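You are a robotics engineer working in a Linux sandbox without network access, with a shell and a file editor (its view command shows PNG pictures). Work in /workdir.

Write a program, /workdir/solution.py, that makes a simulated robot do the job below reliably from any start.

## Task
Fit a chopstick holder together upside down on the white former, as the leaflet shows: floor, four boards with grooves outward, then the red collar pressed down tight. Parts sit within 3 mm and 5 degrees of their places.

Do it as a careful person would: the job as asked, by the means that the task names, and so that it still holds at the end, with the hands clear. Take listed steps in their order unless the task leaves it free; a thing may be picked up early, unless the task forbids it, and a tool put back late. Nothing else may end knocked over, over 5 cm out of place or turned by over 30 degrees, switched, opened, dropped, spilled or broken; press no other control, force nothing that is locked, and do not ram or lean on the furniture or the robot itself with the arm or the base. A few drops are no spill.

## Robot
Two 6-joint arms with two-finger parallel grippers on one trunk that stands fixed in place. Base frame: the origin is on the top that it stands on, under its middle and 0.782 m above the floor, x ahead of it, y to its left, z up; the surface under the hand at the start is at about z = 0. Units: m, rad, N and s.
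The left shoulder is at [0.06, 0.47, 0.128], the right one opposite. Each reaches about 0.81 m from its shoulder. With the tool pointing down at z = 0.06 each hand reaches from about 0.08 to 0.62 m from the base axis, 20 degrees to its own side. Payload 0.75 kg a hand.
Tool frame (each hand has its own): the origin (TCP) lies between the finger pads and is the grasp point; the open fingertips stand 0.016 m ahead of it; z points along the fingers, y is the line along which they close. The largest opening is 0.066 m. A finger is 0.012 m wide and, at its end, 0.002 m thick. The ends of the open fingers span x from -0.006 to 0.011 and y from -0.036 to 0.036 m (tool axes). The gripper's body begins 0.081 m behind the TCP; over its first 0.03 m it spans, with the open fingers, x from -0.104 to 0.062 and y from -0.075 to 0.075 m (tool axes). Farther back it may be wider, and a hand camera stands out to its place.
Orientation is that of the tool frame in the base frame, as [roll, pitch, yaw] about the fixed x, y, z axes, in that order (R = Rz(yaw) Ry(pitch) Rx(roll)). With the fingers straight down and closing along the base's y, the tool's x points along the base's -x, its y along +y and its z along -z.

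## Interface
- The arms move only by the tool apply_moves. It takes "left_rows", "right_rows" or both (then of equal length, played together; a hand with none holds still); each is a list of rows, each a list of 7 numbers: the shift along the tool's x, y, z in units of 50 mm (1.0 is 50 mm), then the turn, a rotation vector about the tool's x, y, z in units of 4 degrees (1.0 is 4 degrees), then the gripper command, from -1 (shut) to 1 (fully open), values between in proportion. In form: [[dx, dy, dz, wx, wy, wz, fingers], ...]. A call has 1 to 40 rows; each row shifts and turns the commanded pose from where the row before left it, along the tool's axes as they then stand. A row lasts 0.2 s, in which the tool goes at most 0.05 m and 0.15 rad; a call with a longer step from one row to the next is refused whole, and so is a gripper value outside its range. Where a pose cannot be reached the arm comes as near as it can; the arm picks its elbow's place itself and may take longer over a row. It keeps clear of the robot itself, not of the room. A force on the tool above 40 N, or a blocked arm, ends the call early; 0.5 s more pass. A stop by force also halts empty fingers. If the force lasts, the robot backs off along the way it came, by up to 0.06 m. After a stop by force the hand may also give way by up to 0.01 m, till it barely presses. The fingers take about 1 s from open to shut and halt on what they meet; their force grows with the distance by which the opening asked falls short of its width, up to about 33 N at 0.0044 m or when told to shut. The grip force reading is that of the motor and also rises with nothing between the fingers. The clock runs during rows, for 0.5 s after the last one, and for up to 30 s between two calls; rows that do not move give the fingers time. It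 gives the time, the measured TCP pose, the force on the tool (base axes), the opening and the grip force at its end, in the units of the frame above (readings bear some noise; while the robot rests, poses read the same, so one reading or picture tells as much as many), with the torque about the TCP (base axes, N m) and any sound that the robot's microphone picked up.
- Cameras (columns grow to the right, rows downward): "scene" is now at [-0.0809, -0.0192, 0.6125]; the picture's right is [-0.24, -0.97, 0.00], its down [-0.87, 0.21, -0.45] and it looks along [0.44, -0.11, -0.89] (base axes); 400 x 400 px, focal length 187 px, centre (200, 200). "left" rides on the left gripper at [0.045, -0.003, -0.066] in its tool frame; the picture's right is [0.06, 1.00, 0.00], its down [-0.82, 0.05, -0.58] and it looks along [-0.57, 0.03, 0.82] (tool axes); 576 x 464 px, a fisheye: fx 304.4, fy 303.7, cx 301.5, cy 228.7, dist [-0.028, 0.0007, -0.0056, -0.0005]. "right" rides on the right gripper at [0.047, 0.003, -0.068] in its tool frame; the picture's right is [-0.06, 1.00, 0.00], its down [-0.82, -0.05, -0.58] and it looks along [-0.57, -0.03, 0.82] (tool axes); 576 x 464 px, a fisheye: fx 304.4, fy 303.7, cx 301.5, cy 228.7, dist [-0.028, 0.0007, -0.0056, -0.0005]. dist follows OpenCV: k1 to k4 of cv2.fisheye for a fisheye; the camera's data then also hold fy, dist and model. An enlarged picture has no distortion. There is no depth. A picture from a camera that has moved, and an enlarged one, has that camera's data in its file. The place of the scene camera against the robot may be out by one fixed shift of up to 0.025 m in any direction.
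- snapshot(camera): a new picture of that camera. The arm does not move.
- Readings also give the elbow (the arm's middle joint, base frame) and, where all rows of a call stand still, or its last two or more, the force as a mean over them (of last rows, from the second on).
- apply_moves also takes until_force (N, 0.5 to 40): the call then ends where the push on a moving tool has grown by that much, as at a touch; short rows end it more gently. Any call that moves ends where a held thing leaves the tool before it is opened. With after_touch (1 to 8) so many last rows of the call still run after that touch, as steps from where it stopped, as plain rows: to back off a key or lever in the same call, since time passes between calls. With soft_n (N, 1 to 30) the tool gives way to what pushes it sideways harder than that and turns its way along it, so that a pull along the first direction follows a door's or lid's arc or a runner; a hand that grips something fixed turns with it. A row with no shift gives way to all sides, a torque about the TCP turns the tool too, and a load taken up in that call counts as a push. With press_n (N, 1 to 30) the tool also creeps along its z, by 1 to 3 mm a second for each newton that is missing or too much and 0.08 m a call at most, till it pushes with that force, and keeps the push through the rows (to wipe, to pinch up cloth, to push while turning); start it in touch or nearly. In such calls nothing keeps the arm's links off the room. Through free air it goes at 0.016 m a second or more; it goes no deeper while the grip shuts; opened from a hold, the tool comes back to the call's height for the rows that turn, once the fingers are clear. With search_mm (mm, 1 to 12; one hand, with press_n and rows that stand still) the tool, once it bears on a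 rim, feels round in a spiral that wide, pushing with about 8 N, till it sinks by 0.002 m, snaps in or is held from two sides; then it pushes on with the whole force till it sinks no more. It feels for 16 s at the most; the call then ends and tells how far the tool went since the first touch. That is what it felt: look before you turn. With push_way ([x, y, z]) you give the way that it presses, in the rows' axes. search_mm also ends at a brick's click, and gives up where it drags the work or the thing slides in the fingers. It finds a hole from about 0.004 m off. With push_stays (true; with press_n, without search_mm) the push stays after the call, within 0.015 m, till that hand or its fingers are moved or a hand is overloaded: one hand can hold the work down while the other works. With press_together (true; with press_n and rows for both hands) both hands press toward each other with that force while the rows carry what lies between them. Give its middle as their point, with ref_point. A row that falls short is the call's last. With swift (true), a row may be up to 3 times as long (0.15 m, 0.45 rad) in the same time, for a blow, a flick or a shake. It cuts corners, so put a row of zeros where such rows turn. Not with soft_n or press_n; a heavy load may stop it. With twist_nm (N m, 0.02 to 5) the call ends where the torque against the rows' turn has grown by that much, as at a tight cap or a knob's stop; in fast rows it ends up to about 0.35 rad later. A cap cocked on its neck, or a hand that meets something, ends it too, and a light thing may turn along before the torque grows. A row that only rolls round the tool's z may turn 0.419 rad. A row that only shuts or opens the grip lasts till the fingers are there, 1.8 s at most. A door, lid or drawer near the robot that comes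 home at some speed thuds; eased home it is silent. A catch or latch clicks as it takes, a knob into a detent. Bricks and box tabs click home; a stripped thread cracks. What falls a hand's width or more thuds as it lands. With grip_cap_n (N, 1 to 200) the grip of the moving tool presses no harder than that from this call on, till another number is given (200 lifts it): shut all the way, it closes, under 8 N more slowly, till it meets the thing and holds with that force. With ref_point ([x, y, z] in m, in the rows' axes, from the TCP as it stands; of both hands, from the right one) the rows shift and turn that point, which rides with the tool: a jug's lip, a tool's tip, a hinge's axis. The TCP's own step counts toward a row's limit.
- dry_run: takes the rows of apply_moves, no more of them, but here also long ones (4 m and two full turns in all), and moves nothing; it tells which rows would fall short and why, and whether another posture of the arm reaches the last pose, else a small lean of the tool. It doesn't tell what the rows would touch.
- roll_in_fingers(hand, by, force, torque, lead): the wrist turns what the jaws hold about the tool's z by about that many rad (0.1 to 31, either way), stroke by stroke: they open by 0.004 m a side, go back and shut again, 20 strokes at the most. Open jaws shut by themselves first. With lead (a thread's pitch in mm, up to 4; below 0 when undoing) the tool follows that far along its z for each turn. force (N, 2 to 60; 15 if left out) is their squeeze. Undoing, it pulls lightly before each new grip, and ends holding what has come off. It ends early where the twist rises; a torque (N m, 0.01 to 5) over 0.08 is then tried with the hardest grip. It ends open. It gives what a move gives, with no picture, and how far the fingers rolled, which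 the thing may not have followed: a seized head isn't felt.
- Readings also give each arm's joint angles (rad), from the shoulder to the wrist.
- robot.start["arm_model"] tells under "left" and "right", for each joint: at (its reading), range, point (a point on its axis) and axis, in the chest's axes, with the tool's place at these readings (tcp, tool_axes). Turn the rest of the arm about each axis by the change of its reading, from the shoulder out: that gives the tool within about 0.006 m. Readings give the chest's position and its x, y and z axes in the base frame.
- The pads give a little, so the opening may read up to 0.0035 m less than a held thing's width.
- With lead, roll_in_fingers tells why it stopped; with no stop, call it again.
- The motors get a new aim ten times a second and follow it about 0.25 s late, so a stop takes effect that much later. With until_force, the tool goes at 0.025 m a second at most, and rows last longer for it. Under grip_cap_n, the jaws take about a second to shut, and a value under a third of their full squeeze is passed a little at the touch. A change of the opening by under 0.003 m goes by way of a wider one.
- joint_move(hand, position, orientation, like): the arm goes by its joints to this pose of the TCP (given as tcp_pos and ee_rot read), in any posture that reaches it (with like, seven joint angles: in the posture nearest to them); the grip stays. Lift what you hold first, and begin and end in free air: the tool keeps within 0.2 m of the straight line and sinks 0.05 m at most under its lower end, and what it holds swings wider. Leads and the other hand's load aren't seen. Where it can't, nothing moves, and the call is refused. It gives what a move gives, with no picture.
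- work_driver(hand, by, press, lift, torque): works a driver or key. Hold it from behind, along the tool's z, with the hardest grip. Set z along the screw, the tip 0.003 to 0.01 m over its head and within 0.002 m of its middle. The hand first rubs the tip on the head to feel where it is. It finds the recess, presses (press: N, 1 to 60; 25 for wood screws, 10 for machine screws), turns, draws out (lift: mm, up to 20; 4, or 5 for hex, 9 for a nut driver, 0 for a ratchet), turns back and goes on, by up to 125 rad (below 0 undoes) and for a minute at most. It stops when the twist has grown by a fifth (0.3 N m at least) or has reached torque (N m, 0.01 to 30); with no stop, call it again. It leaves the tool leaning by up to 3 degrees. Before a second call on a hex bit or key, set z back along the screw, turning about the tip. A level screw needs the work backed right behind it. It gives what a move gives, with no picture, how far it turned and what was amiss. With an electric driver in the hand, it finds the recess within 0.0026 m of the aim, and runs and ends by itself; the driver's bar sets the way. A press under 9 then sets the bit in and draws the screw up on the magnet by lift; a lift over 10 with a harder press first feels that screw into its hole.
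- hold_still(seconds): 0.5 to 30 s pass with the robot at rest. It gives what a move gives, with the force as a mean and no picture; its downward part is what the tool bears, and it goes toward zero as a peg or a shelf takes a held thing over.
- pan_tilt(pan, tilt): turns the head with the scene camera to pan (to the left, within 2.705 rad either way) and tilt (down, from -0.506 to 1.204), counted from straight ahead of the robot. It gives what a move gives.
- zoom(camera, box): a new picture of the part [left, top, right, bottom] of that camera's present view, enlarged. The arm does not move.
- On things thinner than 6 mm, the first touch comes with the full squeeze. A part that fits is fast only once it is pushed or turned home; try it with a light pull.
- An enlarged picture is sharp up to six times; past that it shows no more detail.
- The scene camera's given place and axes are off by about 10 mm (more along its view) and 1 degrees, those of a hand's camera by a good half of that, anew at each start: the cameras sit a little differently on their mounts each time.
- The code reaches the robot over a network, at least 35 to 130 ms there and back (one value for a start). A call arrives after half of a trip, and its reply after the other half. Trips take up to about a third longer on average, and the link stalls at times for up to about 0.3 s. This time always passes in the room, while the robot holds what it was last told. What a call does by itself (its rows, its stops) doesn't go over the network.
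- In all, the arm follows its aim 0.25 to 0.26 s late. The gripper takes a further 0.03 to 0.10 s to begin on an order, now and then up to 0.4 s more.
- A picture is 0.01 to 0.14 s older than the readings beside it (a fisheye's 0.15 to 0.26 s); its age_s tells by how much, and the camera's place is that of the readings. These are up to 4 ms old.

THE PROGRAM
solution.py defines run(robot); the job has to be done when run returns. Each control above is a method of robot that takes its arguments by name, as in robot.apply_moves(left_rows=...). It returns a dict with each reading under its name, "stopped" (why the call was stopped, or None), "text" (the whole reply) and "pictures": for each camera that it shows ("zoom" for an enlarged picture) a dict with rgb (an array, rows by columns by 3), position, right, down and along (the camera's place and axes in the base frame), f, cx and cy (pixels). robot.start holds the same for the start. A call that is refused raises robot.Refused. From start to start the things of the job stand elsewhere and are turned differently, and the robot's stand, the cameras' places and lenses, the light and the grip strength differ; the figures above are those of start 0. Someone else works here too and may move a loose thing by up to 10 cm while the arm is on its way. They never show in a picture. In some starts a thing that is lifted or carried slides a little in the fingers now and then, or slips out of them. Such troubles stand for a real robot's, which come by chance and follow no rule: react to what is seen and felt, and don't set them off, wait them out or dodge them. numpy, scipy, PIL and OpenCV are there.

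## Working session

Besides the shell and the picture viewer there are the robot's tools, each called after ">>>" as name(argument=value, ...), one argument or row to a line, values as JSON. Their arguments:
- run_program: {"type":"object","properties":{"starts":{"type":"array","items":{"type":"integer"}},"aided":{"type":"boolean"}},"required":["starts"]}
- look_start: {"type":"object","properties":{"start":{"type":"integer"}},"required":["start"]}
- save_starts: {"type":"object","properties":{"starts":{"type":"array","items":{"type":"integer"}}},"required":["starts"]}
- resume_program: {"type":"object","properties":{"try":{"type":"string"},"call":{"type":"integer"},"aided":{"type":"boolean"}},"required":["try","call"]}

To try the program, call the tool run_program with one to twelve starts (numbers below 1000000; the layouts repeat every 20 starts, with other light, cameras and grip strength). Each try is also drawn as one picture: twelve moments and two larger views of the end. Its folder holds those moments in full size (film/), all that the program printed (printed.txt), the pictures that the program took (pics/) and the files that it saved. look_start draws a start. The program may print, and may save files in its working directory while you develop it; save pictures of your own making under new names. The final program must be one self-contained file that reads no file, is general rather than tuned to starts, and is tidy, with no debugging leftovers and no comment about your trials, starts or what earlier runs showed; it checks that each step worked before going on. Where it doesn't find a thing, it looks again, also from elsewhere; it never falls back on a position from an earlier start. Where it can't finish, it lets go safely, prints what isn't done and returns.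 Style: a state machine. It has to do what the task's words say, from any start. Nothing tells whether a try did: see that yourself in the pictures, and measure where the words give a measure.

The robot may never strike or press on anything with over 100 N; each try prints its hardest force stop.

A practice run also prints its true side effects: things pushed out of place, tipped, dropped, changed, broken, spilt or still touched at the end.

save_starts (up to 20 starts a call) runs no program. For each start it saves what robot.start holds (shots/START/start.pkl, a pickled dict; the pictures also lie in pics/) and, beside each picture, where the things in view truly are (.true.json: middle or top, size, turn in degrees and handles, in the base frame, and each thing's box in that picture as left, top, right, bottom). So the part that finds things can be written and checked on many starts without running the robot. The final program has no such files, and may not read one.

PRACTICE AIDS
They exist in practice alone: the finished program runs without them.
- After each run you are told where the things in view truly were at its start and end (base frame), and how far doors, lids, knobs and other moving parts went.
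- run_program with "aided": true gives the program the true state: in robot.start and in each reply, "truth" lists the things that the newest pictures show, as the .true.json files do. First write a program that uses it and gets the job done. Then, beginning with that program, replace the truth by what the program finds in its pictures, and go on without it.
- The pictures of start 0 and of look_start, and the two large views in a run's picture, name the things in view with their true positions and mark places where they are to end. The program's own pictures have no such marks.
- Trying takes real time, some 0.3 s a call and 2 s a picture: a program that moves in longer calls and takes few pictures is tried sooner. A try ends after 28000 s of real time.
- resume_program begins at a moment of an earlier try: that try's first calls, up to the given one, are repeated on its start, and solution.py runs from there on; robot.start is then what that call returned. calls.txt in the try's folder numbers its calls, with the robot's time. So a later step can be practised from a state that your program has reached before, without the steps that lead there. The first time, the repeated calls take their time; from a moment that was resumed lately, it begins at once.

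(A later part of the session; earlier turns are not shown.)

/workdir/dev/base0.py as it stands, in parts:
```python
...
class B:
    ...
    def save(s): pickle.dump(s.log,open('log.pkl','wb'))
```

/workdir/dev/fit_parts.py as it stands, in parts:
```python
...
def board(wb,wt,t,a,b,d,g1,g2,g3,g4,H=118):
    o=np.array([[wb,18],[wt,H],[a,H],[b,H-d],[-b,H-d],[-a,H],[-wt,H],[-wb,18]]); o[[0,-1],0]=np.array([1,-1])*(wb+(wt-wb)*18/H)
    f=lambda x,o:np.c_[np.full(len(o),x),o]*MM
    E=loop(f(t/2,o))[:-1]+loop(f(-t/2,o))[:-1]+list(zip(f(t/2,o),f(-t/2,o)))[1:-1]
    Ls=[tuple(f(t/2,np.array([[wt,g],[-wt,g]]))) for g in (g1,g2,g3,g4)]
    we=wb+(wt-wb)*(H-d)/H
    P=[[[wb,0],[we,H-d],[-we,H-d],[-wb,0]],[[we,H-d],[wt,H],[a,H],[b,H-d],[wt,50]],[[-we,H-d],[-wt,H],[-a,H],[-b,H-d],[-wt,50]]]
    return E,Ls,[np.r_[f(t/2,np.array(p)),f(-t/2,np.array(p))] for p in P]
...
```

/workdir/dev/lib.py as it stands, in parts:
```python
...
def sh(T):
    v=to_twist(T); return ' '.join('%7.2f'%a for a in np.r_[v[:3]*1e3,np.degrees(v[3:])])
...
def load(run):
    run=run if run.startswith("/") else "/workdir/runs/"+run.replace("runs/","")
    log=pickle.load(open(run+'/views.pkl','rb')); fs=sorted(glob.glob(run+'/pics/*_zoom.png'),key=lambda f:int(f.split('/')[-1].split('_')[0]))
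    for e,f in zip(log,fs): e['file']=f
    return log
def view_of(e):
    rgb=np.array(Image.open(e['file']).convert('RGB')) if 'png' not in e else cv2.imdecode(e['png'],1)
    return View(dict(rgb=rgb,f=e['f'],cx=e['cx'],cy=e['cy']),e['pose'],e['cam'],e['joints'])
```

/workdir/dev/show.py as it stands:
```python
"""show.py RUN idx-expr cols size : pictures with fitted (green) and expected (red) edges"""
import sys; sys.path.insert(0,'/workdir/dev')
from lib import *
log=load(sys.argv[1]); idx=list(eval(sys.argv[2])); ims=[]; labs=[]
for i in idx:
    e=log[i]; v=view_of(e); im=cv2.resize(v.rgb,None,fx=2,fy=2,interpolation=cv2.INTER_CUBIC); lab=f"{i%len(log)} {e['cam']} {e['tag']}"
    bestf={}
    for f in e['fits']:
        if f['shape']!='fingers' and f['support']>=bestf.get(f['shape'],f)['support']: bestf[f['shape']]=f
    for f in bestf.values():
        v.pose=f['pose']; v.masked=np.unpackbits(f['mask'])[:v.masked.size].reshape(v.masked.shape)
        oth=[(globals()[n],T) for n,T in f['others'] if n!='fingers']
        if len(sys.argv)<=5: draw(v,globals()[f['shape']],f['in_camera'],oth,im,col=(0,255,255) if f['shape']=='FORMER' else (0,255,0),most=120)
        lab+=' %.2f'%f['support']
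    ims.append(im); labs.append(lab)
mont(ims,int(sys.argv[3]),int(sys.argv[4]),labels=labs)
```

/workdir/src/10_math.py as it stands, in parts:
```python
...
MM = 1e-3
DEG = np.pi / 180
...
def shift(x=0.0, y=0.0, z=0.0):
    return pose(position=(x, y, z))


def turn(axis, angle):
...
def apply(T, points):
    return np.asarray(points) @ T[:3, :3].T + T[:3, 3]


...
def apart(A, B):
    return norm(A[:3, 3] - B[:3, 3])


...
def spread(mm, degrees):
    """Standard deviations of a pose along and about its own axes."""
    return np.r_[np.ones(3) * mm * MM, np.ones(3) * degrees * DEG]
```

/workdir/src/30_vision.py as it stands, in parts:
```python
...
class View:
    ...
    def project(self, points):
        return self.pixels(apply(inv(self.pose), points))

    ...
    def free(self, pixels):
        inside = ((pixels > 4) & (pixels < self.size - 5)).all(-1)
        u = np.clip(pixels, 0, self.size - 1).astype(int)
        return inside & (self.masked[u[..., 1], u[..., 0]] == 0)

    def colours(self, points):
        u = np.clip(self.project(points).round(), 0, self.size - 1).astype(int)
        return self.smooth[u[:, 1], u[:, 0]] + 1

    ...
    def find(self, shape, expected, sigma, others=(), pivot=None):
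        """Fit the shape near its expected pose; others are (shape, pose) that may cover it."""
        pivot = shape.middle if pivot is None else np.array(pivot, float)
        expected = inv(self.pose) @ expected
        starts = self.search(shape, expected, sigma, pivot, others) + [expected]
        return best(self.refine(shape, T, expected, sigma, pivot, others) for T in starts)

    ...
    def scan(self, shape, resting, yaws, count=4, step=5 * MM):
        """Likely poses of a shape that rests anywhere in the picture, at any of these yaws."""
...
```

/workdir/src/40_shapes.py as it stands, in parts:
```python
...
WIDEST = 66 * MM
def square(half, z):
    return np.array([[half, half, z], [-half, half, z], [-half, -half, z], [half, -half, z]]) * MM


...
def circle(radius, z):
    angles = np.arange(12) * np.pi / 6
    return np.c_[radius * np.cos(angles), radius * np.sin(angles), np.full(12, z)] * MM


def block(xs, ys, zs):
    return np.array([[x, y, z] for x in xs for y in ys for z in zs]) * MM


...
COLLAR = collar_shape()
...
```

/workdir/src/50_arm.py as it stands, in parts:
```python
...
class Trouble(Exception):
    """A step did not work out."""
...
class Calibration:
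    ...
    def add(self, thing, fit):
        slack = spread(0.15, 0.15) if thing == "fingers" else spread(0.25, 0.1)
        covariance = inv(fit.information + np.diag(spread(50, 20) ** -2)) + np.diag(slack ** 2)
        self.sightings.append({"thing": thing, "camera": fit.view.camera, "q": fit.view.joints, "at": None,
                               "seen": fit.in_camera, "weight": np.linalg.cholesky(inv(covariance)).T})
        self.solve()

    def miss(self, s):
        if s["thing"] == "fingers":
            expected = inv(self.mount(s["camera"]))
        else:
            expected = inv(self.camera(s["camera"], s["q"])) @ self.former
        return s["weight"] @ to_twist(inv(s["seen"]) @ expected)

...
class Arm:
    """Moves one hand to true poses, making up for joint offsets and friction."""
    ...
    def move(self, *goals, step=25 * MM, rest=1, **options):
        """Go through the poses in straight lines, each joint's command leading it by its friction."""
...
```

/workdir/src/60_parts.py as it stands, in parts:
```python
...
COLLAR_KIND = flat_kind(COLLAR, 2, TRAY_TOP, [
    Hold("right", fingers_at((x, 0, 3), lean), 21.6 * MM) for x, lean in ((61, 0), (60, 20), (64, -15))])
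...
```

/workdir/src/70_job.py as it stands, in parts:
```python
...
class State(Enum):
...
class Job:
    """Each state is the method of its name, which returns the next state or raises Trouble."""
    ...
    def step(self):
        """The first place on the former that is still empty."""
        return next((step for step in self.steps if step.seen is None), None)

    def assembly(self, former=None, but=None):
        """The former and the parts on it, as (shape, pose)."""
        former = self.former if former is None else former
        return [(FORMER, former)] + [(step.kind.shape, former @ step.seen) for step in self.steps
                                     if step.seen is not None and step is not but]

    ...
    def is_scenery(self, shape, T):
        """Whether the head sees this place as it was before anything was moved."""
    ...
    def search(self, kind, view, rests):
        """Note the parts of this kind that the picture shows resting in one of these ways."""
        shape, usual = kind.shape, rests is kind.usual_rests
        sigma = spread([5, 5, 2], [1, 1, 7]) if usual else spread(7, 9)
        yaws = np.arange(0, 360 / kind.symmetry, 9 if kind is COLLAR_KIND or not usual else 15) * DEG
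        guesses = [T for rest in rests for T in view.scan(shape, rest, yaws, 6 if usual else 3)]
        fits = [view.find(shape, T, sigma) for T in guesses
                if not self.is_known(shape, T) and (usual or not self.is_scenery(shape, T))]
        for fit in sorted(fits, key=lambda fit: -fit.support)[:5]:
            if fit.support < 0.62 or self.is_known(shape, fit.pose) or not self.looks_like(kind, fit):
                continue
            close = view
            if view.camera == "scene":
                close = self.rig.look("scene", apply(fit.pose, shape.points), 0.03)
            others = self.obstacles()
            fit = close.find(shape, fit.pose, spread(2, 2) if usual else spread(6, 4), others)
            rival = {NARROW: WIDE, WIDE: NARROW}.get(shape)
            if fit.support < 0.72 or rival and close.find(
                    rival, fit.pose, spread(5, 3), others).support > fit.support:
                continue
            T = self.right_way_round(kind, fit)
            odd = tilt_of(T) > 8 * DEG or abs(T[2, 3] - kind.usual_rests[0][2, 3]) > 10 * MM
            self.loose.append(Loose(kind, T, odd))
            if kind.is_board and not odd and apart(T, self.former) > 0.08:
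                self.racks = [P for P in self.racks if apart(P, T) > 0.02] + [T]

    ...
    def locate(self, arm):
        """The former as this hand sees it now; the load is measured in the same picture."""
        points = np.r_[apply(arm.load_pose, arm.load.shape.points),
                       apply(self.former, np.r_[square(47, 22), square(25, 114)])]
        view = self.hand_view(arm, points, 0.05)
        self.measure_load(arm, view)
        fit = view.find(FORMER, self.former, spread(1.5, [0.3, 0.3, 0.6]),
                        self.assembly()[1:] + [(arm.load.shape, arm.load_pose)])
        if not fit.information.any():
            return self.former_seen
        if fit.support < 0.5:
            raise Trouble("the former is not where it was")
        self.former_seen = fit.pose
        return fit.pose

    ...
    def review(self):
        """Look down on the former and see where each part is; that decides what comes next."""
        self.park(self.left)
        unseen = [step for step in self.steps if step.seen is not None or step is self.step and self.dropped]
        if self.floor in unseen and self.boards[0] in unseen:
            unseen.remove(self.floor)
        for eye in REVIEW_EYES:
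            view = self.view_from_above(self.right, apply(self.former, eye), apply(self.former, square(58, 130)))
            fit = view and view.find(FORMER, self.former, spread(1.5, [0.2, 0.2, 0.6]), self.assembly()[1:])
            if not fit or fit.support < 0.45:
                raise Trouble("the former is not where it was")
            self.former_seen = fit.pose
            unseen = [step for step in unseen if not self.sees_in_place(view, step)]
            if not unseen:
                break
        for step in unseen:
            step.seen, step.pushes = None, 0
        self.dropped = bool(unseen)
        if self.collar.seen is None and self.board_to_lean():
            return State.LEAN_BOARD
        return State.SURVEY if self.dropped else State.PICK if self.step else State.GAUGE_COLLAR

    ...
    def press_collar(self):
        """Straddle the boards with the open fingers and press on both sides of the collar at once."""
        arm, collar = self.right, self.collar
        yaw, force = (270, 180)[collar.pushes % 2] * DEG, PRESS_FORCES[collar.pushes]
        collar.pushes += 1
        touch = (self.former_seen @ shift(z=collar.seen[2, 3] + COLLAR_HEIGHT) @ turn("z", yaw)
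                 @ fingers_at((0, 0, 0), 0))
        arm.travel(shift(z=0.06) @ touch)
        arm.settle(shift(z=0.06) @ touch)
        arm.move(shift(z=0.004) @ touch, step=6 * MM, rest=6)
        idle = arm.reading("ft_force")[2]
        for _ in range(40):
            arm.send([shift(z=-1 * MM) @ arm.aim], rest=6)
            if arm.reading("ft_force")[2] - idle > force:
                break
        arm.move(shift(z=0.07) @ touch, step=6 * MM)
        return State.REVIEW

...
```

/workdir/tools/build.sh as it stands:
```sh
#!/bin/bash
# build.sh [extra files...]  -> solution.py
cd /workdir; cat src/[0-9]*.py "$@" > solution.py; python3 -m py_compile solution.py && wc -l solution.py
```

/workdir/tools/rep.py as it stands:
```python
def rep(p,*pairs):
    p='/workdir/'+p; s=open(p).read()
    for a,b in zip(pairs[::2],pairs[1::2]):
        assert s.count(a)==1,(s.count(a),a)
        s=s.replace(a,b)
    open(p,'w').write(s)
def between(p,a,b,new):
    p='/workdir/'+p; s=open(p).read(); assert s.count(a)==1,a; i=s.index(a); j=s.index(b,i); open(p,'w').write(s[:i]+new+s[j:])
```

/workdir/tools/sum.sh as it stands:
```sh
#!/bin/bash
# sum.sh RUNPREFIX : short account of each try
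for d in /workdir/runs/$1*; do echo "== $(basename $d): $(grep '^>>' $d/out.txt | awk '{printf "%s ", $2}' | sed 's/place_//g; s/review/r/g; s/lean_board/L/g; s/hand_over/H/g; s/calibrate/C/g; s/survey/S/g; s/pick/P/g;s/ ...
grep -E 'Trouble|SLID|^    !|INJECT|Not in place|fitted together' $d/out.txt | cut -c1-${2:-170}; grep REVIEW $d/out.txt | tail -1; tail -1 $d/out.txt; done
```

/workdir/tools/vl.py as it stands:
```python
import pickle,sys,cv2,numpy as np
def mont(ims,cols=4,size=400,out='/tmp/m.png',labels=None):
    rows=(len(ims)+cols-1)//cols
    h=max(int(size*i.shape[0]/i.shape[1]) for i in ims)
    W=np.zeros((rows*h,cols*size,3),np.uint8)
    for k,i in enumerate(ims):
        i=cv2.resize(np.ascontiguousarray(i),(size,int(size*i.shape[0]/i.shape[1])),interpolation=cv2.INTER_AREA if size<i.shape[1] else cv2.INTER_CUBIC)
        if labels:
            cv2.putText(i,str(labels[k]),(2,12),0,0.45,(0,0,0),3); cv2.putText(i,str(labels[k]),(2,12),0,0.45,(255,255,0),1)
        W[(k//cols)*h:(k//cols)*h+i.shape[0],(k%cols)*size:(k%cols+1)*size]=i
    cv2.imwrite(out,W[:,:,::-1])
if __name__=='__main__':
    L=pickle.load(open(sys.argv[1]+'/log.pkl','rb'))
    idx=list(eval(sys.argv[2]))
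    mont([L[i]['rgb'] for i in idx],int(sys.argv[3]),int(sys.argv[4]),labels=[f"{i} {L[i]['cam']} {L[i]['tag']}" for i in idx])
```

```bash
cd /workdir; sed -i 's/s\/press_collar\/press\/g;/s\/press_collar\/press\/g;s\/gauge_collar\/G\/g;/' tools/sum.sh; sed -i 's/grep REVIEW $d\/out.txt | tail -1; tail -1 $d\/out.txt;/grep GAUGE $d\/out.txt | cut -c16-22 | tr -d "\\n"; tail -1 $d\/out.txt;/' tools/sum.sh; bash tools/sum.sh 019 130
```

```text
== 019_start104: C S P floor r P board r L r P H board r L r P H board r L r P H board r L r L r L r P collar r G press r G finish 
   SLID WIDE pic 68 [-0.4  -0.13  5.77] [-0.3   0.51 -0.15] tips now [  2.15  -0.   107.64]
   SLID WIDE pic 78 [-1.35 -0.78  8.96] [-1.01  0.37  0.68] tips now [-6.83 -0.02 81.67]
The holder is fitted together.
 71.61  70.41 cpu 51 s, 111 pictures
== 019_start106: C S P floor r P board r L r P H board r L r P H board r L r P H board r L r L r L r L r L r L r L r L r P collar r G press r G finish 
   SLID FLOOR pic 28 [-2.28 -1.03  0.09] [ 0.11 -0.43 -2.53] tips now [-2.39 -0.1  -2.25]
The holder is fitted together.
 71.69  70.71 cpu 59 s, 115 pictures
== 019_start109: C S P floor r P board r P H board r L r P H board r L r P H board r L r P collar r G press r G finish 
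   SLID FLOOR pic 26 [ 0.49  0.61 -3.25] [-0.56 -0.04  0.39] tips now [ 0.33  0.08 -4.15]
The holder is fitted together.
 71.91  71.09 cpu 45 s, 102 pictures
== 019_start110: C S P floor r P board r L r P H board r L r P H board r L r P H board r L r P collar r G press r G finish 
   SLID NARROW pic 50 [-0.04 -0.07  6.63] [-0.29 -0.14  0.13] tips now [-5.34  0.02 78.06]
   SLID NARROW pic 54 [ 0.19  0.06 -2.7 ] [ 0.1   0.01 -0.05] tips now [  0.96  -0.08 103.98]
   SLID WIDE pic 66 [-0.03  0.06  6.89] [ 0.33 -0.12 -0.4 ] tips now [-5.16  0.05 78.62]
   SLID WIDE pic 87 [-0.28  0.04  4.54] [ 0.    0.46 -0.07] tips now [  0.46  -0.05 110.28]
The holder is fitted together.
 71.88  70.96 cpu 47 s, 110 pictures
== 019_start111: C S P floor r P REC r S P board r P H board r L r L r P H board r L r L r P H board r L r L r L r L r P collar r G press r G finish 
    ! call 91 right at [395.3 -322.5 166.0 | -6.6 173.7 0.5] ["right joints allow a turn about the tool's z of: [2.618, -3.316]", 
Trouble in PICK: stopped in row 7 (right hand): the held thing left the tool; the commanded pose is now the measured one
   SLID NARROW pic 65 [-0.07 -0.    5.79] [ 0.03 -0.11  0.04] tips now [-4.68 -0.03 77.73]
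   SLID WIDE pic 99 [0.05 0.17 8.03] [ 0.11 -0.18 -0.24] tips now [-4.36  0.13 80.4 ]
The holder is fitted together.
 71.68  70.65 cpu 62 s, 129 pictures
== 019_start113: C S P floor r P board r L r P H board r L r P H board r L r P H board r L r L r P collar r G press r G finish 
The holder is fitted together.
 71.79  69.67 cpu 48 s, 105 pictures
== 019_start114: C S P floor r P board r L r P H board r L r P H board r L r P H board r L r P S REC r P S REC r P S REC r P S REC r P S REC r P S REC r P S REC r P S REC r P S REC r P S REC r P S REC r P S REC r P S REC r P S REC r P S finish 
Trouble in SURVEY: the collar is not to be seen
Trouble in SURVEY: the collar is not to be seen
Trouble in SURVEY: the collar is not to be seen
Trouble in SURVEY: the collar is not to be seen
Trouble in SURVEY: the collar is not to be seen
Trouble in SURVEY: the collar is not to be seen
Trouble in SURVEY: the collar is not to be seen
Trouble in SURVEY: the collar is not to be seen
Trouble in SURVEY: the collar is not to be seen
Trouble in SURVEY: the collar is not to be seen
Trouble in SURVEY: the collar is not to be seen
Trouble in SURVEY: the collar is not to be seen
Trouble in SURVEY: the collar is not to be seen
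Trouble in SURVEY: the collar is not to be seen
Trouble in SURVEY: the collar is not to be seen
Not in place: collar.
cpu 1836 s, 317 pictures
== 019_start115: C S P floor r P board r P H board r L r P H board r P H board r L r P collar r G press r G finish 
   SLID NARROW pic 43 [ 0.7   0.79 -2.34] [0.24 0.96 0.2 ] tips now [-4.09  0.   69.63]
   SLID WIDE pic 59 [0.83 2.13 1.13] [-0.05 -1.13 -0.05] tips now [-4.72 -0.23 71.26]
The holder is fitted together.
 70.55  70.32 cpu 46 s, 103 pictures
```

```bash
cd /workdir
grep -h 'press z' runs/019_start113/out.txt | tail -16 | cut -c1-60; grep -h 'press z' runs/019_start104/out.txt | tail -9 | cut -c1-60; grep COLLAR runs/019_start114/out.txt | head -18 | awk '{printf "%s:%s ", $3,$7}'; cat > /tmp/col.py <<'E'
import sys; sys.path.insert(0,'/workdir/dev')
from lib import *
for run in sorted(glob.glob('/workdir/runs/01[89]*')):
    log=load(run); i=next(i for i,e in enumerate(log) if e['tag']=='survey')
    s,k,f=max(((f['support'],k,f) for k in range(i,i+3) for f in log[k]['fits'] if f['shape']=='COLLAR'),key=lambda t:t[0])
    v=view_of(log[k]); c=np.median(v.colours(apply(f['pose']@f['in_camera'],square(39,18))),axis=0)
    s2,k2,f=max(((f['support'],k,f) for k in range(i,i+3) for f in log[k]['fits'] if f['shape']=='NARROW'),key=lambda t:t[0])
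    v=view_of(log[k2]); w=np.median(v.colours(apply(f['pose']@f['in_camera'],block([0], (-15, 0, 15), (48, 66, 84, 100)))),axis=0)
    f=log[1]['fits'][0]; wh=np.median(view_of(log[1]).colours(apply(f['pose']@f['in_camera'],circle(15,114))),axis=0)
    print(run[-8:],k,'%.2f'%s,c.round(),'%.2f'%(c[0]/c[1]),'wood',w.round(),'%.2f %.2f'%(w[0]/w[2],w[1]/w[2]),'white',wh.round())
E
python3 /tmp/col.py
```

```text
    press z 131.8 aim 2.1 [0.1, -0.1, 1.0] 0.066
    press z 130.2 aim 6.3 [-1.1, -0.7, -0.4] 0.066
    press z 130.7 aim 13.9 [-0.4, 0.1, -2.0] 0.066
    press z 79.2 aim -1.2 [-0.7, -0.6, 7.2] 0.066
    press z 78.9 aim -1.9 [-1.6, -2.2, 9.9] 0.066
    press z 78.8 aim -2.8 [0.6, 0.4, 11.2] 0.066
    press z 78.5 aim -3.5 [-0.7, -0.4, 13.0] 0.066
    press z 138.8 aim 16.8 [0.8, 0.4, -2.2] 0.066
    press z 140.9 aim 1.2 [1.0, 0.0, 1.3] 0.066
    press z 84.5 aim 1.4 [0.0, 0.0, 1.5] 0.066
    press z 83.4 aim 1.5 [1.3, 1.0, 2.2] 0.066
    press z 81.4 aim 2.5 [-1.6, 0.1, 1.6] 0.066
    press z 80.9 aim 2.0 [-0.3, -0.4, 2.0] 0.066
    press z 80.5 aim 1.4 [-0.8, 0.7, 5.3] 0.066
    press z 80.2 aim 0.7 [1.2, 0.1, 5.2] 0.066
    press z 79.4 aim 0.5 [0.8, 1.1, 8.3] 0.066
    press z 147.4 aim 16.9 [0.2, 0.4, -2.6] 0.066
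12:0.59 12:0.66 12:0.44 12:0.37 12:0.47 12:0.50 24:0.39 13:0.58 13:0.71 13:0.46 13:0.47 13:0.46 13:0.40 14:0.51 14:0.50 14:0.57 14:0.56 14:0.46 _start19 14 0.88 [219. 121. 114.] 1.81 wood [163. 116.  71.] 2.28 1.62 white [240. 247. 250.]
8_start3 14 0.89 [173.  76.  68.] 2.27 wood [64. 57. 54.] 1.18 1.05 white [234. 225. 212.]
8_start5 14 0.87 [209. 121. 115.] 1.73 wood [199. 193. 171.] 1.16 1.13 white [256. 255. 253.]
8_start8 13 0.67 [140.  78.  65.] 1.80 wood [113.  77.  50.] 2.25 1.53 white [256. 256. 256.]
start104 13 0.77 [146.  61.  50.] 2.38 wood [160. 115.  67.] 2.41 1.72 white [202. 196. 175.]
start106 14 0.74 [191.  79.  66.] 2.42 wood [172. 119.  76.] 2.25 1.55 white [255. 243. 235.]
start109 12 0.84 [52. 36. 22.] 1.43 wood [191. 129.  76.] 2.53 1.70 white [255. 249. 235.]
start110 13 0.92 [186.  98.  89.] 1.91 wood [132.  91.  59.] 2.22 1.52 white [248. 242. 238.]
start111 13 0.92 [178.  87.  78.] 2.05 wood [182. 126.  75.] 2.44 1.69 white [255. 254. 241.]
start113 14 0.90 [171.  80.  74.] 2.14 wood [137.  91.  56.] 2.44 1.64 white [221. 215. 208.]
start114 13 0.71 [156. 109.  68.] 1.42 wood [150.  97.  57.] 2.64 1.72 white [249. 237. 209.]
start115 14 0.90 [163.  69.  56.] 2.37 wood [178. 133.  84.] 2.12 1.58 white [230. 224. 205.]
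```

```bash
cd /workdir && grep -A1 '>> review' runs/019_start113/out.txt | grep FORMER | tail -3; cat > /tmp/c114.py <<'E'
import sys; sys.path.insert(0,'/workdir/dev')
from lib import *
log=load('019_start114'); sv=[i for i,e in enumerate(log) if e['tag']=='survey']; print([(i,log[i]['cam']) for i in sv[:28]])
T=log[-1]['former']@shift(-.1,-.164,.009)@turn('z',-83*DEG)
for i in sv[:24]:
    v=view_of(log[i])
    if v.free(v.project(T[:3,3])):
        f=v.find(COLLAR,T,spread(4,3)); c=np.median(v.colours(apply(f.pose,square(39,18))),axis=0); print(i,'%.2f'%f.support,c,[round(x['support'],2) for x in log[i]['fits'] if x['shape']=='COLLAR'][:6])
E
python3 /tmp/c114.py; python3 dev/show.py 019_start114 "[13,14]" 2 450 raw
```

```text
    . pic 87 right FORMER sup 0.93 d [-0.2 -0.1 -0.3 | 0.0 0.1 -0.0]
    . pic 99 right FORMER sup 0.92 d [-1.7 1.8 -7.7 | 0.1 -0.0 0.0]
    . pic 102 right FORMER sup 0.90 d [0.2 -0.0 -0.2 | 0.1 0.0 0.0]
[(12, 'scene'), (13, 'scene'), (14, 'scene'), (15, 'scene'), (16, 'scene'), (17, 'scene'), (18, 'scene'), (19, 'scene'), (20, 'scene'), (21, 'scene'), (22, 'scene'), (23, 'scene'), (24, 'scene'), (91, 'scene'), (92, 'scene'), (93, 'scene'), (94, 'scene'), (95, 'right'), (96, 'right'), (97, 'right'), (98, 'right'), (99, 'left'), (100, 'left'), (101, 'left'), (102, 'left'), (106, 'scene'), (107, 'scene'), (108, 'scene')]
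13 0.80 [182.09  76.94  58.4 ] [np.float64(0.58), np.float64(0.71), np.float64(0.46), np.float64(0.47), np.float64(0.46), np.float64(0.4)]
14 0.81 [180.35  72.49  56.04] [np.float64(0.51), np.float64(0.5), np.float64(0.57), np.float64(0.56), np.float64(0.46), np.float64(0.51)]
92 0.80 [179.84  76.15  57.66] [np.float64(0.57), np.float64(0.45), np.float64(0.73), np.float64(0.59), np.float64(0.48), np.float64(0.47)]
93 0.81 [180.5   72.04  55.96] [np.float64(0.57), np.float64(0.53), np.float64(0.44), np.float64(0.58), np.float64(0.54), np.float64(0.5)]
95 0.92 [165.27  74.57  60.94] [np.float64(0.51), np.float64(0.59), np.float64(0.4), np.float64(0.37), np.float64(0.41), np.float64(0.35)]
96 0.78 [167.5   71.59  58.61] [np.float64(0.54), np.float64(0.41), np.float64(0.46), np.float64(0.67), np.float64(0.51), np.float64(0.49)]
97 0.26 [39.73 35.17 31.05] [np.float64(0.39), np.float64(0.4), np.float64(0.5), np.float64(0.47), np.float64(0.41), np.float64(0.39)]
98 0.88 [181.76  73.74  60.53] [np.float64(0.57), np.float64(0.48), np.float64(0.27), np.float64(0.4), np.float64(0.52), np.float64(0.53)]
```

View /tmp/m.png

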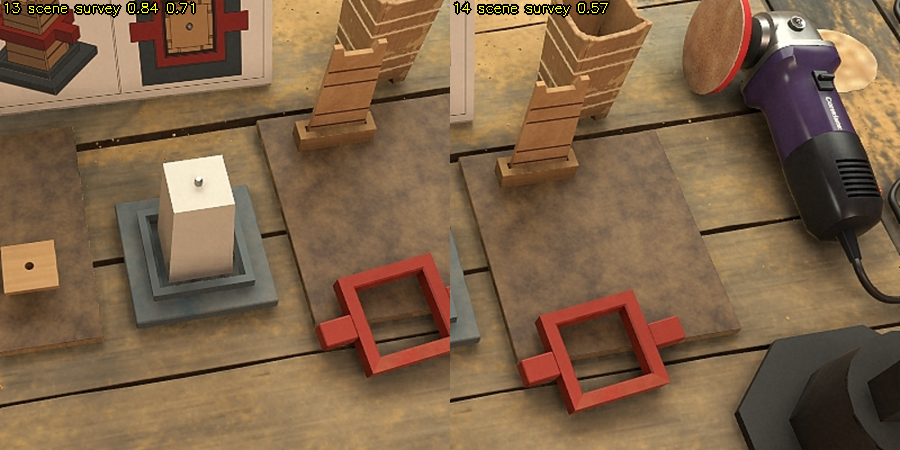

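```bash
cd /workdir && grep LOOSE runs/019_start114/out.txt | head -1; cat > /tmp/c114.py <<'E'
import sys; sys.path.insert(0,'/workdir/dev')
from lib import *
log=load('019_start114')
for i in (14,95):
    v=view_of(log[i])
    for T in v.scan(COLLAR,shift(z=.009),np.arange(0,180,9)*DEG,4): print(i,sh(T))
E
python3 /tmp/c114.py
```

```text
   LOOSE [('FLOOR', '[277.0 52.1 25.4 | 0.3 0.1 -0.8]', False), ('NARROW', '[254.5 148.8 8.0 | 0.1 -0.3 179.2]', False), ('NARROW', '[387.6 -262.4 8.7 | 0.4 -0.2 -180.0]', False), ('WIDE', '[334.6 147.4 8.6 | -0.1 -0.4 179.3]', False), ('WIDE', '[415.0 146.1 9.0 | -0.5 -0.4 179.3]', False)]
14  175.87 -262.90    9.00    0.00    0.00   99.00
14  580.94 -389.46    9.00    0.00    0.00   99.00
14  387.29 -627.99    9.00    0.00    0.00  171.00
14  264.36 -563.44    9.00    0.00    0.00  171.00
95  305.29 -108.09    9.00    0.00    0.00  171.00
95  178.81 -264.65    9.00    0.00    0.00   90.00
95  245.29 -129.69    9.00    0.00    0.00   90.00
95  202.37 -144.56    9.00    0.00    0.00   90.00
```

```bash
cd /workdir && cat > /tmp/c114.py <<'E'
import sys; sys.path.insert(0,'/workdir/dev')
from lib import *
log=load('019_start114')
for i in (14,95):
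    v=view_of(log[i]); print(v.rgb.shape,log[i]['file'])
    for f in log[i]['fits']:
        if f['shape']=='COLLAR' and f['sigma'][2]<.003: print(i,sh(f['expected']),'%.2f'%f['support'],'%.2f'%v.find(COLLAR,f['expected'],f['sigma']).support)
E
python3 /tmp/c114.py
```

```text
(400, 400, 3) /workdir/runs/019_start114/pics/058_zoom.png
14  175.87 -262.90    9.00    0.00    0.00   99.00 0.51 0.51
14  580.94 -389.46    9.00    0.00    0.00   99.00 0.50 0.50
14  387.29 -627.99    9.00    0.00    0.00  171.00 0.57 0.57
14  264.36 -563.44    9.00    0.00    0.00  171.00 0.56 0.56
14  529.04 -598.63    9.00    0.00    0.00    0.00 0.46 0.46
14  294.83 -568.88    9.00    0.00    0.00    0.00 0.51 0.51
(576, 576, 3) /workdir/runs/019_start114/pics/396_zoom.png
95  305.29 -108.09    9.00    0.00    0.00  171.00 0.51 0.51
95  178.81 -264.65    9.00    0.00    0.00   90.00 0.59 0.59
95  202.37 -144.56    9.00    0.00    0.00   90.00 0.40 0.37
95  245.29 -129.69    9.00    0.00    0.00   90.00 0.37 0.36
95  241.89  -99.79    9.00    0.00    0.00    0.00 0.41 0.41
95  243.32  -70.48    9.00    0.00    0.00  171.00 0.35 0.35
```

```bash
cd /workdir && python3 - <<'E'
import sys; sys.path.insert(0,'tools')
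from rep import *
rep('src/70_job.py',
'''        sigma = spread([5, 5, 2], [1, 1, 7]) if usual else spread(7, 9)
''','''        sigma = spread([5, 5, 2], [4, 4, 7] if kind is COLLAR_KIND else [1, 1, 7]) if usual else spread(7, 9)
''',
'(usual or not self.is_scenery(shape, T))','(usual or not self.dropped or not self.is_scenery(shape, T))',
'''            self.former_seen = fit.pose
            unseen''','''            self.former_seen = fit.pose if apart(fit.pose, self.former) < 4 * MM else self.former
            unseen''',
'''spread(1.5, [0.2, 0.2, 0.6]), self.assembly()[1:])
''','''spread([1.2, 1.2, 0.5], [0.2, 0.2, 0.6]),
                                     self.assembly()[1:])
''',
'''        touch = (self.former_seen @ shift''','''        touch = (self.former @ shift''',
'arm.move(shift(z=0.004) @ touch, step=6 * MM, rest=6)','arm.move(shift(z=0.007) @ touch, step=6 * MM, rest=8)')
E
cat > dev/inject.py <<'E'


# ---- fault injection: drop each part once
_send3=Arm.send; _INJ=dict(rng=None,left=None,done=set(),job=None)
_pick=Job.pick
def _pick2(self):
    _INJ['job']=self
    if _INJ['rng'] is None: _INJ['rng']=np.random.default_rng(int(abs(self.rig.calibration.mounts['scene'][:3,3]).sum()*1e7))
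    r=_INJ['rng']
    if self.step.name not in _INJ['done'] and _INJ['left'] is None:
        _INJ['done'].add(self.step.name)
        far={'floor':.35,'collar':.55,'right narrow board':.3}.get(self.step.name,.7)
        _INJ['left']=r.uniform(.02,.045) if r.random()<.4 else r.uniform(.045,far)
    return _pick(self)
Job.pick=_pick2
def _send4(self,aims,*a,**k):
    job=_INJ['job']
    if self.load and _INJ['left'] is not None and self.fingers==0 and sum(bool(x.load) for x in job.arms)==1:
        P=self.aim
        for i,T in enumerate(aims):
            _INJ['left']-=apart(P,T) if i else 0; P=T
            if _INJ['left']<0:
                _INJ['left']=None; _send3(self,aims[:i+1],0)
                print('INJECT',job.step.name,self.rig.tag,self.name,sh(self.load_pose),'call',self.rig.robot._n,'pic',len(_LOG))
                self.fingers=min(WIDEST,self.opening+.007); _send3(self,[],2); self.fingers=0; _send3(self,[],2)
                raise Trouble('injected drop')
    return _send3(self,aims,*a,**k)
Arm.send=_send4
MOST_TROUBLES=16
_survey=Job.survey
def _survey2(self):
    try: r=_survey(self); _INJ['miss']=0; return r
    except Trouble:
        return State.FINISH
Job.survey=_survey2
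E
bash tools/build.sh dev/hooks.py dev/inject.py
```

```text
1777 solution.py
```

>>> run_program(
  starts=[200,201,212,214],
  aided=true,
)

```text
start 200: the program ran to its end; ended at 788 s after 494 calls; force stops 0; side effects: none; picture: runs/020_start200/film.png
truly, at the start (base frame, m): narrow side board middle [0.251, 0.103, 0.068], turned -87.0 degrees; narrow side board middle [0.369, -0.331, 0.068], turned -94.0 degrees; wide side board middle [0.411, 0.112, 0.068], turned -87.0 degrees; wide side board middle [0.331, 0.108, 0.068], turned -87.0 degrees; floor piece middle [0.282, 0.01, 0.028], turned -87.0 degrees; clamping collar middle [0.262, -0.324, 0.018], turned 4.0 degrees; rough wooden holder middle [0.285, 0.27, 0.032], turned -160.0 degrees; rough wooden holder middle [0.37, 0.29, 0.032], turned -162.0 degrees; parts board middle [0.329, 0.062, 0.014], turned -87.0 degrees; gluing former middle [0.325, -0.15, 0.06], turned -90.0 degrees; rough wooden holder middle [0.455, 0.315, 0.032], turned -157.0 degrees; rough wooden holder middle [0.58, 0.25, 0.059], turned -62.0 degrees; rough wooden holder middle [0.35, 0.44, 0.032], turned -110.0 degrees; parts board middle [0.283, -0.361, 0.014], turned -94.0 degrees; holder leaflet middle [0.614, -0.074, 0.133], turned -87.0 degrees; wood chip middle [0.596, 0.379, 0.003], turned -12.0 degrees
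truly, at the end (base frame, m): narrow side board middle [0.187, 0.1, 0.017], turned -87.0 degrees; narrow side board middle [0.325, -0.18, 0.073], turned 0.0 degrees; wide side board middle [0.411, 0.113, 0.068], turned -87.0 degrees; wide side board middle [0.332, 0.108, 0.068], turned -87.0 degrees; floor piece middle [0.311, -0.045, 0.011], turned -111.0 degrees; clamping collar middle [0.262, -0.324, 0.018], turned 4.0 degrees; rough wooden holder middle [0.35, 0.44, 0.032], turned -110.0 degrees; rough wooden holder middle [0.285, 0.27, 0.032], turned -160.0 degrees; grinder switch middle [0.448, -0.596, 0.068], slid to -0.0 (shut 0.0, open 0.012); rough wooden holder middle [0.37, 0.29, 0.032], turned -162.0 degrees; speed dial middle [0.339, -0.618, 0.025], turned to 90.0 degrees (shut 0.0, open 180.0); angle grinder middle [0.414, -0.587, 0.034], turned -4.0 degrees; hand brush middle [0.32, 0.63, 0.039], turned -82.0 degrees; parts board middle [0.283, -0.361, 0.014], turned -94.0 degrees; rough wooden holder middle [0.455, 0.315, 0.032], turned -157.0 degrees; mounted sanding disc middle [0.535, -0.522, 0.05], turned -4.0 degrees
truly, parts that move: sanding pad turns from 0 (shut) to 360 (open) degrees: -0 at the start, -0 to -0 on the way, -0 at the end; grinder switch slides from 0 (shut) to 12 (open) mm: -0 at the start, -0 to -0 on the way, -0 at the end; speed dial turns from 0 (shut) to 180 (open) degrees: 90 at the start, 90 to 90 on the way, 90 at the end

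start 201: the program ran to its end; ended at 1122 s after 611 calls; force stops 0; side effects: none; picture: runs/020_start201/film.png
truly, at the start (base frame, m): narrow side board middle [0.257, 0.096, 0.068], turned -89.0 degrees; narrow side board middle [0.357, -0.314, 0.068], turned -86.0 degrees; wide side board middle [0.417, 0.098, 0.068], turned -89.0 degrees; wide side board middle [0.337, 0.097, 0.068], turned -89.0 degrees; floor piece middle [0.284, 0.001, 0.028], turned -89.0 degrees; clamping collar middle [0.26, -0.42, 0.018], turned -93.0 degrees; gluing former middle [0.325, -0.15, 0.06], turned -90.0 degrees; parts board middle [0.333, 0.052, 0.014], turned -89.0 degrees; rough wooden holder middle [0.285, 0.27, 0.032], turned -160.0 degrees; rough wooden holder middle [0.37, 0.29, 0.032], turned -162.0 degrees; holder leaflet middle [0.594, -0.076, 0.133], turned -86.0 degrees; rough wooden holder middle [0.455, 0.315, 0.032], turned -157.0 degrees; rough wooden holder middle [0.58, 0.25, 0.059], turned -62.0 degrees; parts board middle [0.276, -0.355, 0.014], turned -86.0 degrees; rough wooden holder middle [0.35, 0.44, 0.032], turned -110.0 degrees; rough wooden holder middle [0.525, -0.381, 0.059], turned -82.0 degrees
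truly, at the end (base frame, m): narrow side board middle [0.262, 0.093, 0.074], turned -88.0 degrees; narrow side board middle [0.325, -0.18, 0.073], turned 0.0 degrees; wide side board middle [0.417, 0.098, 0.068], turned -89.0 degrees; wide side board middle [0.337, 0.097, 0.068], turned -89.0 degrees; floor piece middle [0.312, -0.062, 0.014], turned 60.0 degrees; clamping collar middle [0.26, -0.42, 0.018], turned -93.0 degrees; rough wooden holder middle [0.35, 0.44, 0.032], turned -110.0 degrees; grinder switch middle [0.448, -0.596, 0.068], slid to -0.0 (shut 0.0, open 0.012); rough wooden holder middle [0.285, 0.27, 0.032], turned -160.0 degrees; speed dial middle [0.339, -0.618, 0.025], turned to 90.0 degrees (shut 0.0, open 180.0); rough wooden holder middle [0.37, 0.29, 0.032], turned -162.0 degrees; angle grinder middle [0.414, -0.587, 0.034], turned -4.0 degrees; hand brush middle [0.32, 0.63, 0.039], turned -82.0 degrees; parts board middle [0.276, -0.355, 0.014], turned -86.0 degrees; rough wooden holder middle [0.455, 0.315, 0.032], turned -157.0 degrees; mounted sanding disc middle [0.535, -0.522, 0.05], turned -4.0 degrees
truly, parts that move: grinder switch slides from 0 (shut) to 12 (open) mm: -0 at the start, -0 to -0 on the way, -0 at the end; sanding pad turns from 0 (shut) to 360 (open) degrees: -0 at the start, -0 to -0 on the way, -0 at the end; speed dial turns from 0 (shut) to 180 (open) degrees: 90 at the start, 90 to 90 on the way, 90 at the end

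start 212: the program ran to its end; ended at 990 s after 563 calls; force stops 0; side effects: none; picture: runs/020_start212/film.png
truly, at the start (base frame, m): narrow side board middle [0.214, 0.17, 0.068], turned -90.0 degrees; narrow side board middle [0.355, -0.295, 0.068], turned -89.0 degrees; wide side board middle [0.374, 0.171, 0.068], turned -90.0 degrees; wide side board middle [0.294, 0.171, 0.068], turned -90.0 degrees; floor piece middle [0.24, 0.075, 0.028], turned -90.0 degrees; clamping collar middle [0.122, -0.278, 0.016], turned -174.0 degrees; gluing former middle [0.275, -0.1, 0.06], turned -90.0 degrees; rough wooden holder middle [0.32, 0.34, 0.032], turned -162.0 degrees; rough wooden holder middle [0.235, 0.32, 0.032], turned -160.0 degrees; rough wooden holder middle [0.405, 0.365, 0.032], turned -157.0 degrees; holder leaflet middle [0.566, -0.026, 0.133], turned -87.0 degrees; parts board middle [0.29, 0.126, 0.014], turned -90.0 degrees; rough wooden holder middle [0.53, 0.3, 0.059], turned -62.0 degrees; rough wooden holder middle [0.3, 0.49, 0.032], turned -110.0 degrees; wood chip middle [0.49, 0.444, 0.004], turned 108.0 degrees; rough wooden holder middle [0.475, -0.331, 0.059], turned -82.0 degrees
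truly, at the end (base frame, m): narrow side board middle [0.273, -0.13, 0.073], turned 0.0 degrees; narrow side board middle [0.394, -0.219, 0.015], turned -3.0 degrees; wide side board middle [0.374, 0.171, 0.068], turned -90.0 degrees; wide side board middle [0.294, 0.171, 0.068], turned -90.0 degrees; floor piece middle [0.255, -0.006, 0.014], turned -39.0 degrees; clamping collar middle [0.122, -0.278, 0.016], turned -174.0 degrees; grinder switch middle [0.398, -0.546, 0.068], slid to -0.0 (shut 0.0, open 0.012); rough wooden holder middle [0.32, 0.34, 0.032], turned -162.0 degrees; rough wooden holder middle [0.235, 0.32, 0.032], turned -160.0 degrees; angle grinder middle [0.364, -0.537, 0.034], turned -4.0 degrees; speed dial middle [0.289, -0.568, 0.025], turned to 90.0 degrees (shut 0.0, open 180.0); rough wooden holder middle [0.3, 0.49, 0.032], turned -110.0 degrees; rough wooden holder middle [0.405, 0.365, 0.032], turned -157.0 degrees; sanding pad middle [0.485, -0.483, 0.049], turned to -0.0 degrees (shut 0.0, open 360.0); mounted sanding disc middle [0.485, -0.472, 0.05], turned -4.0 degrees; parts board middle [0.271, -0.331, 0.014], turned -89.0 degrees
truly, parts that move: grinder switch slides from 0 (shut) to 12 (open) mm: -0 at the start, -0 to -0 on the way, -0 at the end; sanding pad turns from 0 (shut) to 360 (open) degrees: -0 at the start, -0 to -0 on the way, -0 at the end; speed dial turns from 0 (shut) to 180 (open) degrees: 90 at the start, 90 to 90 on the way, 90 at the end

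start 214: the program ran to its end; ended at 975 s after 539 calls; force stops 0; side effects: none; picture: runs/020_start214/film.png
truly, at the start (base frame, m): narrow side board middle [0.252, 0.145, 0.068], turned -91.0 degrees; narrow side board middle [0.383, -0.263, 0.068], turned -90.0 degrees; wide side board middle [0.412, 0.142, 0.068], turned -91.0 degrees; wide side board middle [0.332, 0.144, 0.068], turned -91.0 degrees; floor piece middle [0.276, 0.05, 0.028], turned -91.0 degrees; clamping collar middle [0.175, -0.264, 0.018], turned -83.0 degrees; gluing former middle [0.275, -0.1, 0.06], turned -90.0 degrees; holder leaflet middle [0.57, -0.015, 0.133], turned -92.0 degrees; rough wooden holder middle [0.235, 0.32, 0.032], turned -160.0 degrees; parts board middle [0.327, 0.099, 0.014], turned -91.0 degrees; rough wooden holder middle [0.32, 0.34, 0.032], turned -162.0 degrees; rough wooden holder middle [0.405, 0.365, 0.032], turned -157.0 degrees; parts board middle [0.299, -0.298, 0.014], turned -90.0 degrees; rough wooden holder middle [0.53, 0.3, 0.059], turned -62.0 degrees; rough wooden holder middle [0.475, -0.331, 0.059], turned -82.0 degrees; rough wooden holder middle [0.3, 0.49, 0.032], turned -110.0 degrees
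truly, at the end (base frame, m): narrow side board middle [0.257, 0.142, 0.074], turned -89.0 degrees; narrow side board middle [0.275, -0.129, 0.073], turned 0.0 degrees; wide side board middle [0.412, 0.142, 0.068], turned -91.0 degrees; wide side board middle [0.332, 0.144, 0.068], turned -91.0 degrees; floor piece middle [0.276, 0.045, 0.028], turned -92.0 degrees; clamping collar middle [0.175, -0.264, 0.018], turned -83.0 degrees; grinder switch middle [0.398, -0.546, 0.068], slid to -0.0 (shut 0.0, open 0.012); rough wooden holder middle [0.32, 0.34, 0.032], turned -162.0 degrees; speed dial middle [0.289, -0.568, 0.025], turned to 90.0 degrees (shut 0.0, open 180.0); angle grinder middle [0.364, -0.537, 0.034], turned -4.0 degrees; rough wooden holder middle [0.235, 0.32, 0.032], turned -160.0 degrees; rough wooden holder middle [0.3, 0.49, 0.032], turned -110.0 degrees; rough wooden holder middle [0.405, 0.365, 0.032], turned -157.0 degrees; sanding pad middle [0.485, -0.483, 0.049], turned to -0.0 degrees (shut 0.0, open 360.0); mounted sanding disc middle [0.485, -0.472, 0.05], turned -4.0 degrees; rough wooden holder middle [0.475, -0.331, 0.059], turned -82.0 degrees
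truly, parts that move: grinder switch slides from 0 (shut) to 12 (open) mm: -0 at the start, -0 to -0 on the way, -0 at the end; sanding pad turns from 0 (shut) to 360 (open) degrees: -0 at the start, -0 to -0 on the way, -0 at the end; speed dial turns from 0 (shut) to 180 (open) degrees: 90 at the start, 90 to 90 on the way, 90 at the end
```

```bash
cd /workdir; bash tools/sum.sh 020 130 | grep -v -e SLID -e 'injected drop'
```

```text
== 020_start200: C S P floor REC r P S P board r L r P H REC REC REC REC REC r P S P REC r P S P REC r P S P P REC r P S P REC r P S P REC r P S P REC r P S P REC r P S P REC r P S P REC r P S P REC r P S P finish 
INJECT floor place_floor right [299.1 -48.7 151.7 | -0.9 0.0 -87.2] call 71 pic 27
    ! call 72 right None ['heard: thud']
INJECT left narrow board hand_over left [230.4 61.9 49.7 | 2.7 -1.0 164.5] call 153 pic 55
Trouble in RECOVER: the part is not where it was in the fingers
Trouble in RECOVER: the part is not where it was in the fingers
Trouble in RECOVER: the part is not where it was in the fingers
Trouble in RECOVER: the part is not where it was in the fingers
Trouble in PICK: the part is not where it was
Trouble in PICK: the part is not where it was
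Trouble in PICK: the part is not where it was
Trouble in PICK: no hand can get a grip on the left narrow board
Trouble in PICK: no hand can get a grip on the left narrow board
Trouble in PICK: no hand can get a grip on the left narrow board
Trouble in PICK: the part is not where it was
Trouble in PICK: the part is not where it was
Trouble in PICK: no hand can get a grip on the left narrow board
Trouble in PICK: the part is not where it was
Trouble in PICK: no hand can get a grip on the left narrow board
Not in place: left narrow board, near wide board, far wide board, collar.
cpu 285 s, 264 pictures
== 020_start201: C S P floor REC r P S P board r L r P REC REC REC REC REC r P S P REC r P S P REC r P S P REC r P S P REC r P S P REC r P S P REC r P S P REC r P S P REC r P S P REC r P S P P REC r P S P finish 
INJECT floor place_floor right [316.7 -112.9 156.0 | -0.2 -0.9 -89.4] call 73 pic 29
INJECT left narrow board pick left [255.5 96.4 45.3 | 0.0 0.1 -178.5] call 152 pic 57
Trouble in RECOVER: the part is not where it was in the fingers
Trouble in RECOVER: the part is not where it was in the fingers
Trouble in RECOVER: the part is not where it was in the fingers
Trouble in RECOVER: the part is not where it was in the fingers
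Trouble in PICK: the part is not where it was
Trouble in PICK: the part is not where it was
Trouble in PICK: the part is not where it was
Trouble in PICK: the part is not where it was
Trouble in PICK: the part is not where it was
Trouble in PICK: the part is not where it was
Trouble in PICK: the part is not where it was
Trouble in PICK: the part is not where it was
Trouble in PICK: the part is not where it was
Trouble in PICK: no hand can get a grip on the left narrow board
Trouble in PICK: the part is not where it was
Not in place: left narrow board, near wide board, far wide board, collar.
cpu 469 s, 338 pictures
== 020_start212: C S P floor REC r P S P REC r S P REC r S P REC r S P H board r L r P REC r P S P REC r P S P REC r P S P REC r P S P REC r P S P REC r P S P REC r P S P REC r P S P REC r P S P REC r L r S P REC r S P REC r S P finish 
INJECT floor place_floor right [263.4 -11.6 153.2 | -12.3 -5.5 -134.5] call 71 pic 26
    ! call 72 right None ['heard: thud']
INJECT right narrow board pick right [358.3 -295.0 36.7 | 0.2 0.1 -179.2] call 105 pic 42
    ! call 107 right at [357.6 -293.5 155.9 | -1.2 173.3 0.6] ["right joints allow a turn about the tool's z of: [2.443, -3.491]",
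Trouble in PICK: stopped in row 2 (right hand): the held thing left the tool; the commanded pose is now the measured one
Trouble in PICK: the part is not where it was
Trouble in PICK: the part is not where it was
Trouble in PICK: no hand can get a grip on the left narrow board
Trouble in PICK: no hand can get a grip on the left narrow board
Trouble in PICK: the part is not where it was
Trouble in PICK: no hand can get a grip on the left narrow board
Trouble in PICK: no hand can get a grip on the left narrow board
Trouble in PICK: no hand can get a grip on the left narrow board
Trouble in PICK: no hand can get a grip on the left narrow board
Trouble in PICK: no hand can get a grip on the left narrow board
Trouble in PICK: no hand can get a grip on the left narrow board
INJECT left narrow board pick right [278.4 -131.7 44.1 | -3.1 -2.4 -89.9] call 470 pic 248
Trouble in PICK: no hand can get a grip on the left narrow board
Trouble in PICK: the part is not where it was
Trouble in PICK: no hand can get a grip on the left narrow board
Not in place: left narrow board, near wide board, far wide board, collar.
cpu 389 s, 297 pictures
== 020_start214: C S P REC r P S P REC r S P board r P REC H REC H REC H REC H REC r P S P REC r P S P REC r P S P P REC r P S P REC r P S P REC r P S P REC r P S P REC r P S P REC r P S P REC r P S P finish 
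INJECT floor pick right [279.8 48.0 61.6 | -0.3 -0.1 -90.4] call 69 pic 26
INJECT right narrow board pick right [387.2 -262.1 42.2 | -0.9 -0.5 -179.4] call 107 pic 43
INJECT left narrow board pick left [252.8 146.4 37.6 | 1.7 -0.4 179.5] call 179 pic 69
Trouble in HAND_OVER: there is no room to pass the board on
Trouble in HAND_OVER: there is no room to pass the board on
Trouble in HAND_OVER: there is no room to pass the board on
Trouble in HAND_OVER: there is no room to pass the board on
Trouble in PICK: no hand can get a grip on the left narrow board
Trouble in PICK: no hand can get a grip on the left narrow board
Trouble in PICK: the part is not where it was
Trouble in PICK: no hand can get a grip on the left narrow board
Trouble in PICK: the part is not where it was
Trouble in PICK: the part is not where it was
Trouble in PICK: no hand can get a grip on the left narrow board
Trouble in PICK: the part is not where it was
Trouble in PICK: the part is not where it was
Trouble in PICK: the part is not where it was
Not in place: left narrow board, near wide board, far wide board, collar.
cpu 445 s, 284 pictures
```

```bash
cd /workdir
cat > /tmp/sv.py <<'E'
import sys; sys.path.insert(0,'/workdir/dev')
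from lib import *
ims=[]
for run,k in (('020_start200',0),('020_start201',0),('020_start212',1),('020_start214',0)):
    log=load(run); sv=[i for i,e in enumerate(log) if e['tag']=='survey' and log[i-1]['tag']!='survey']
    ims.append(cv2.resize(view_of(log[sv[-4]+k]).rgb,(500,500),interpolation=cv2.INTER_CUBIC))
Image.fromarray(np.vstack([np.hstack(ims[:2]),np.hstack(ims[2:])])).save('/tmp/m.png')
E
python3 /tmp/sv.py; for s in 200 201 212 214; do grep LOOSE runs/020_start$s/out.txt | tail -5 | head -2 | grep -o "('NARROW[^)]*)"; done
```

```text
('NARROW', '[256.4 117.6 16.8 | 12.7 -31.0 6.7]', True)
('NARROW', '[582.2 264.6 41.3 | -147.7 -35.9 -74.0]', True)
('NARROW', '[478.9 -298.5 1.2 | 19.0 -43.1 8.5]', True)
('NARROW', '[482.1 -313.4 0.7 | 57.3 40.7 -153.1]', True)
('NARROW', '[370.1 -309.1 13.4 | -52.7 25.9 169.3]', True)
('NARROW', '[365.4 -318.1 14.5 | -21.4 -32.4 -2.6]', True)
('NARROW', '[225.0 165.8 14.1 | 9.1 -25.1 2.1]', True)
('NARROW', '[396.7 174.9 -0.5 | 6.3 -35.7 2.4]', True)
('NARROW', '[432.7 -285.6 0.1 | 19.4 -37.6 8.0]', True)
('NARROW', '[304.0 -140.8 0.9 | 2.0 -10.9 -89.2]', True)
('NARROW', '[425.6 -263.4 10.5 | 15.5 -40.2 6.2]', True)
('NARROW', '[422.9 240.5 3.2 | 5.3 -40.7 3.1]', True)
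```

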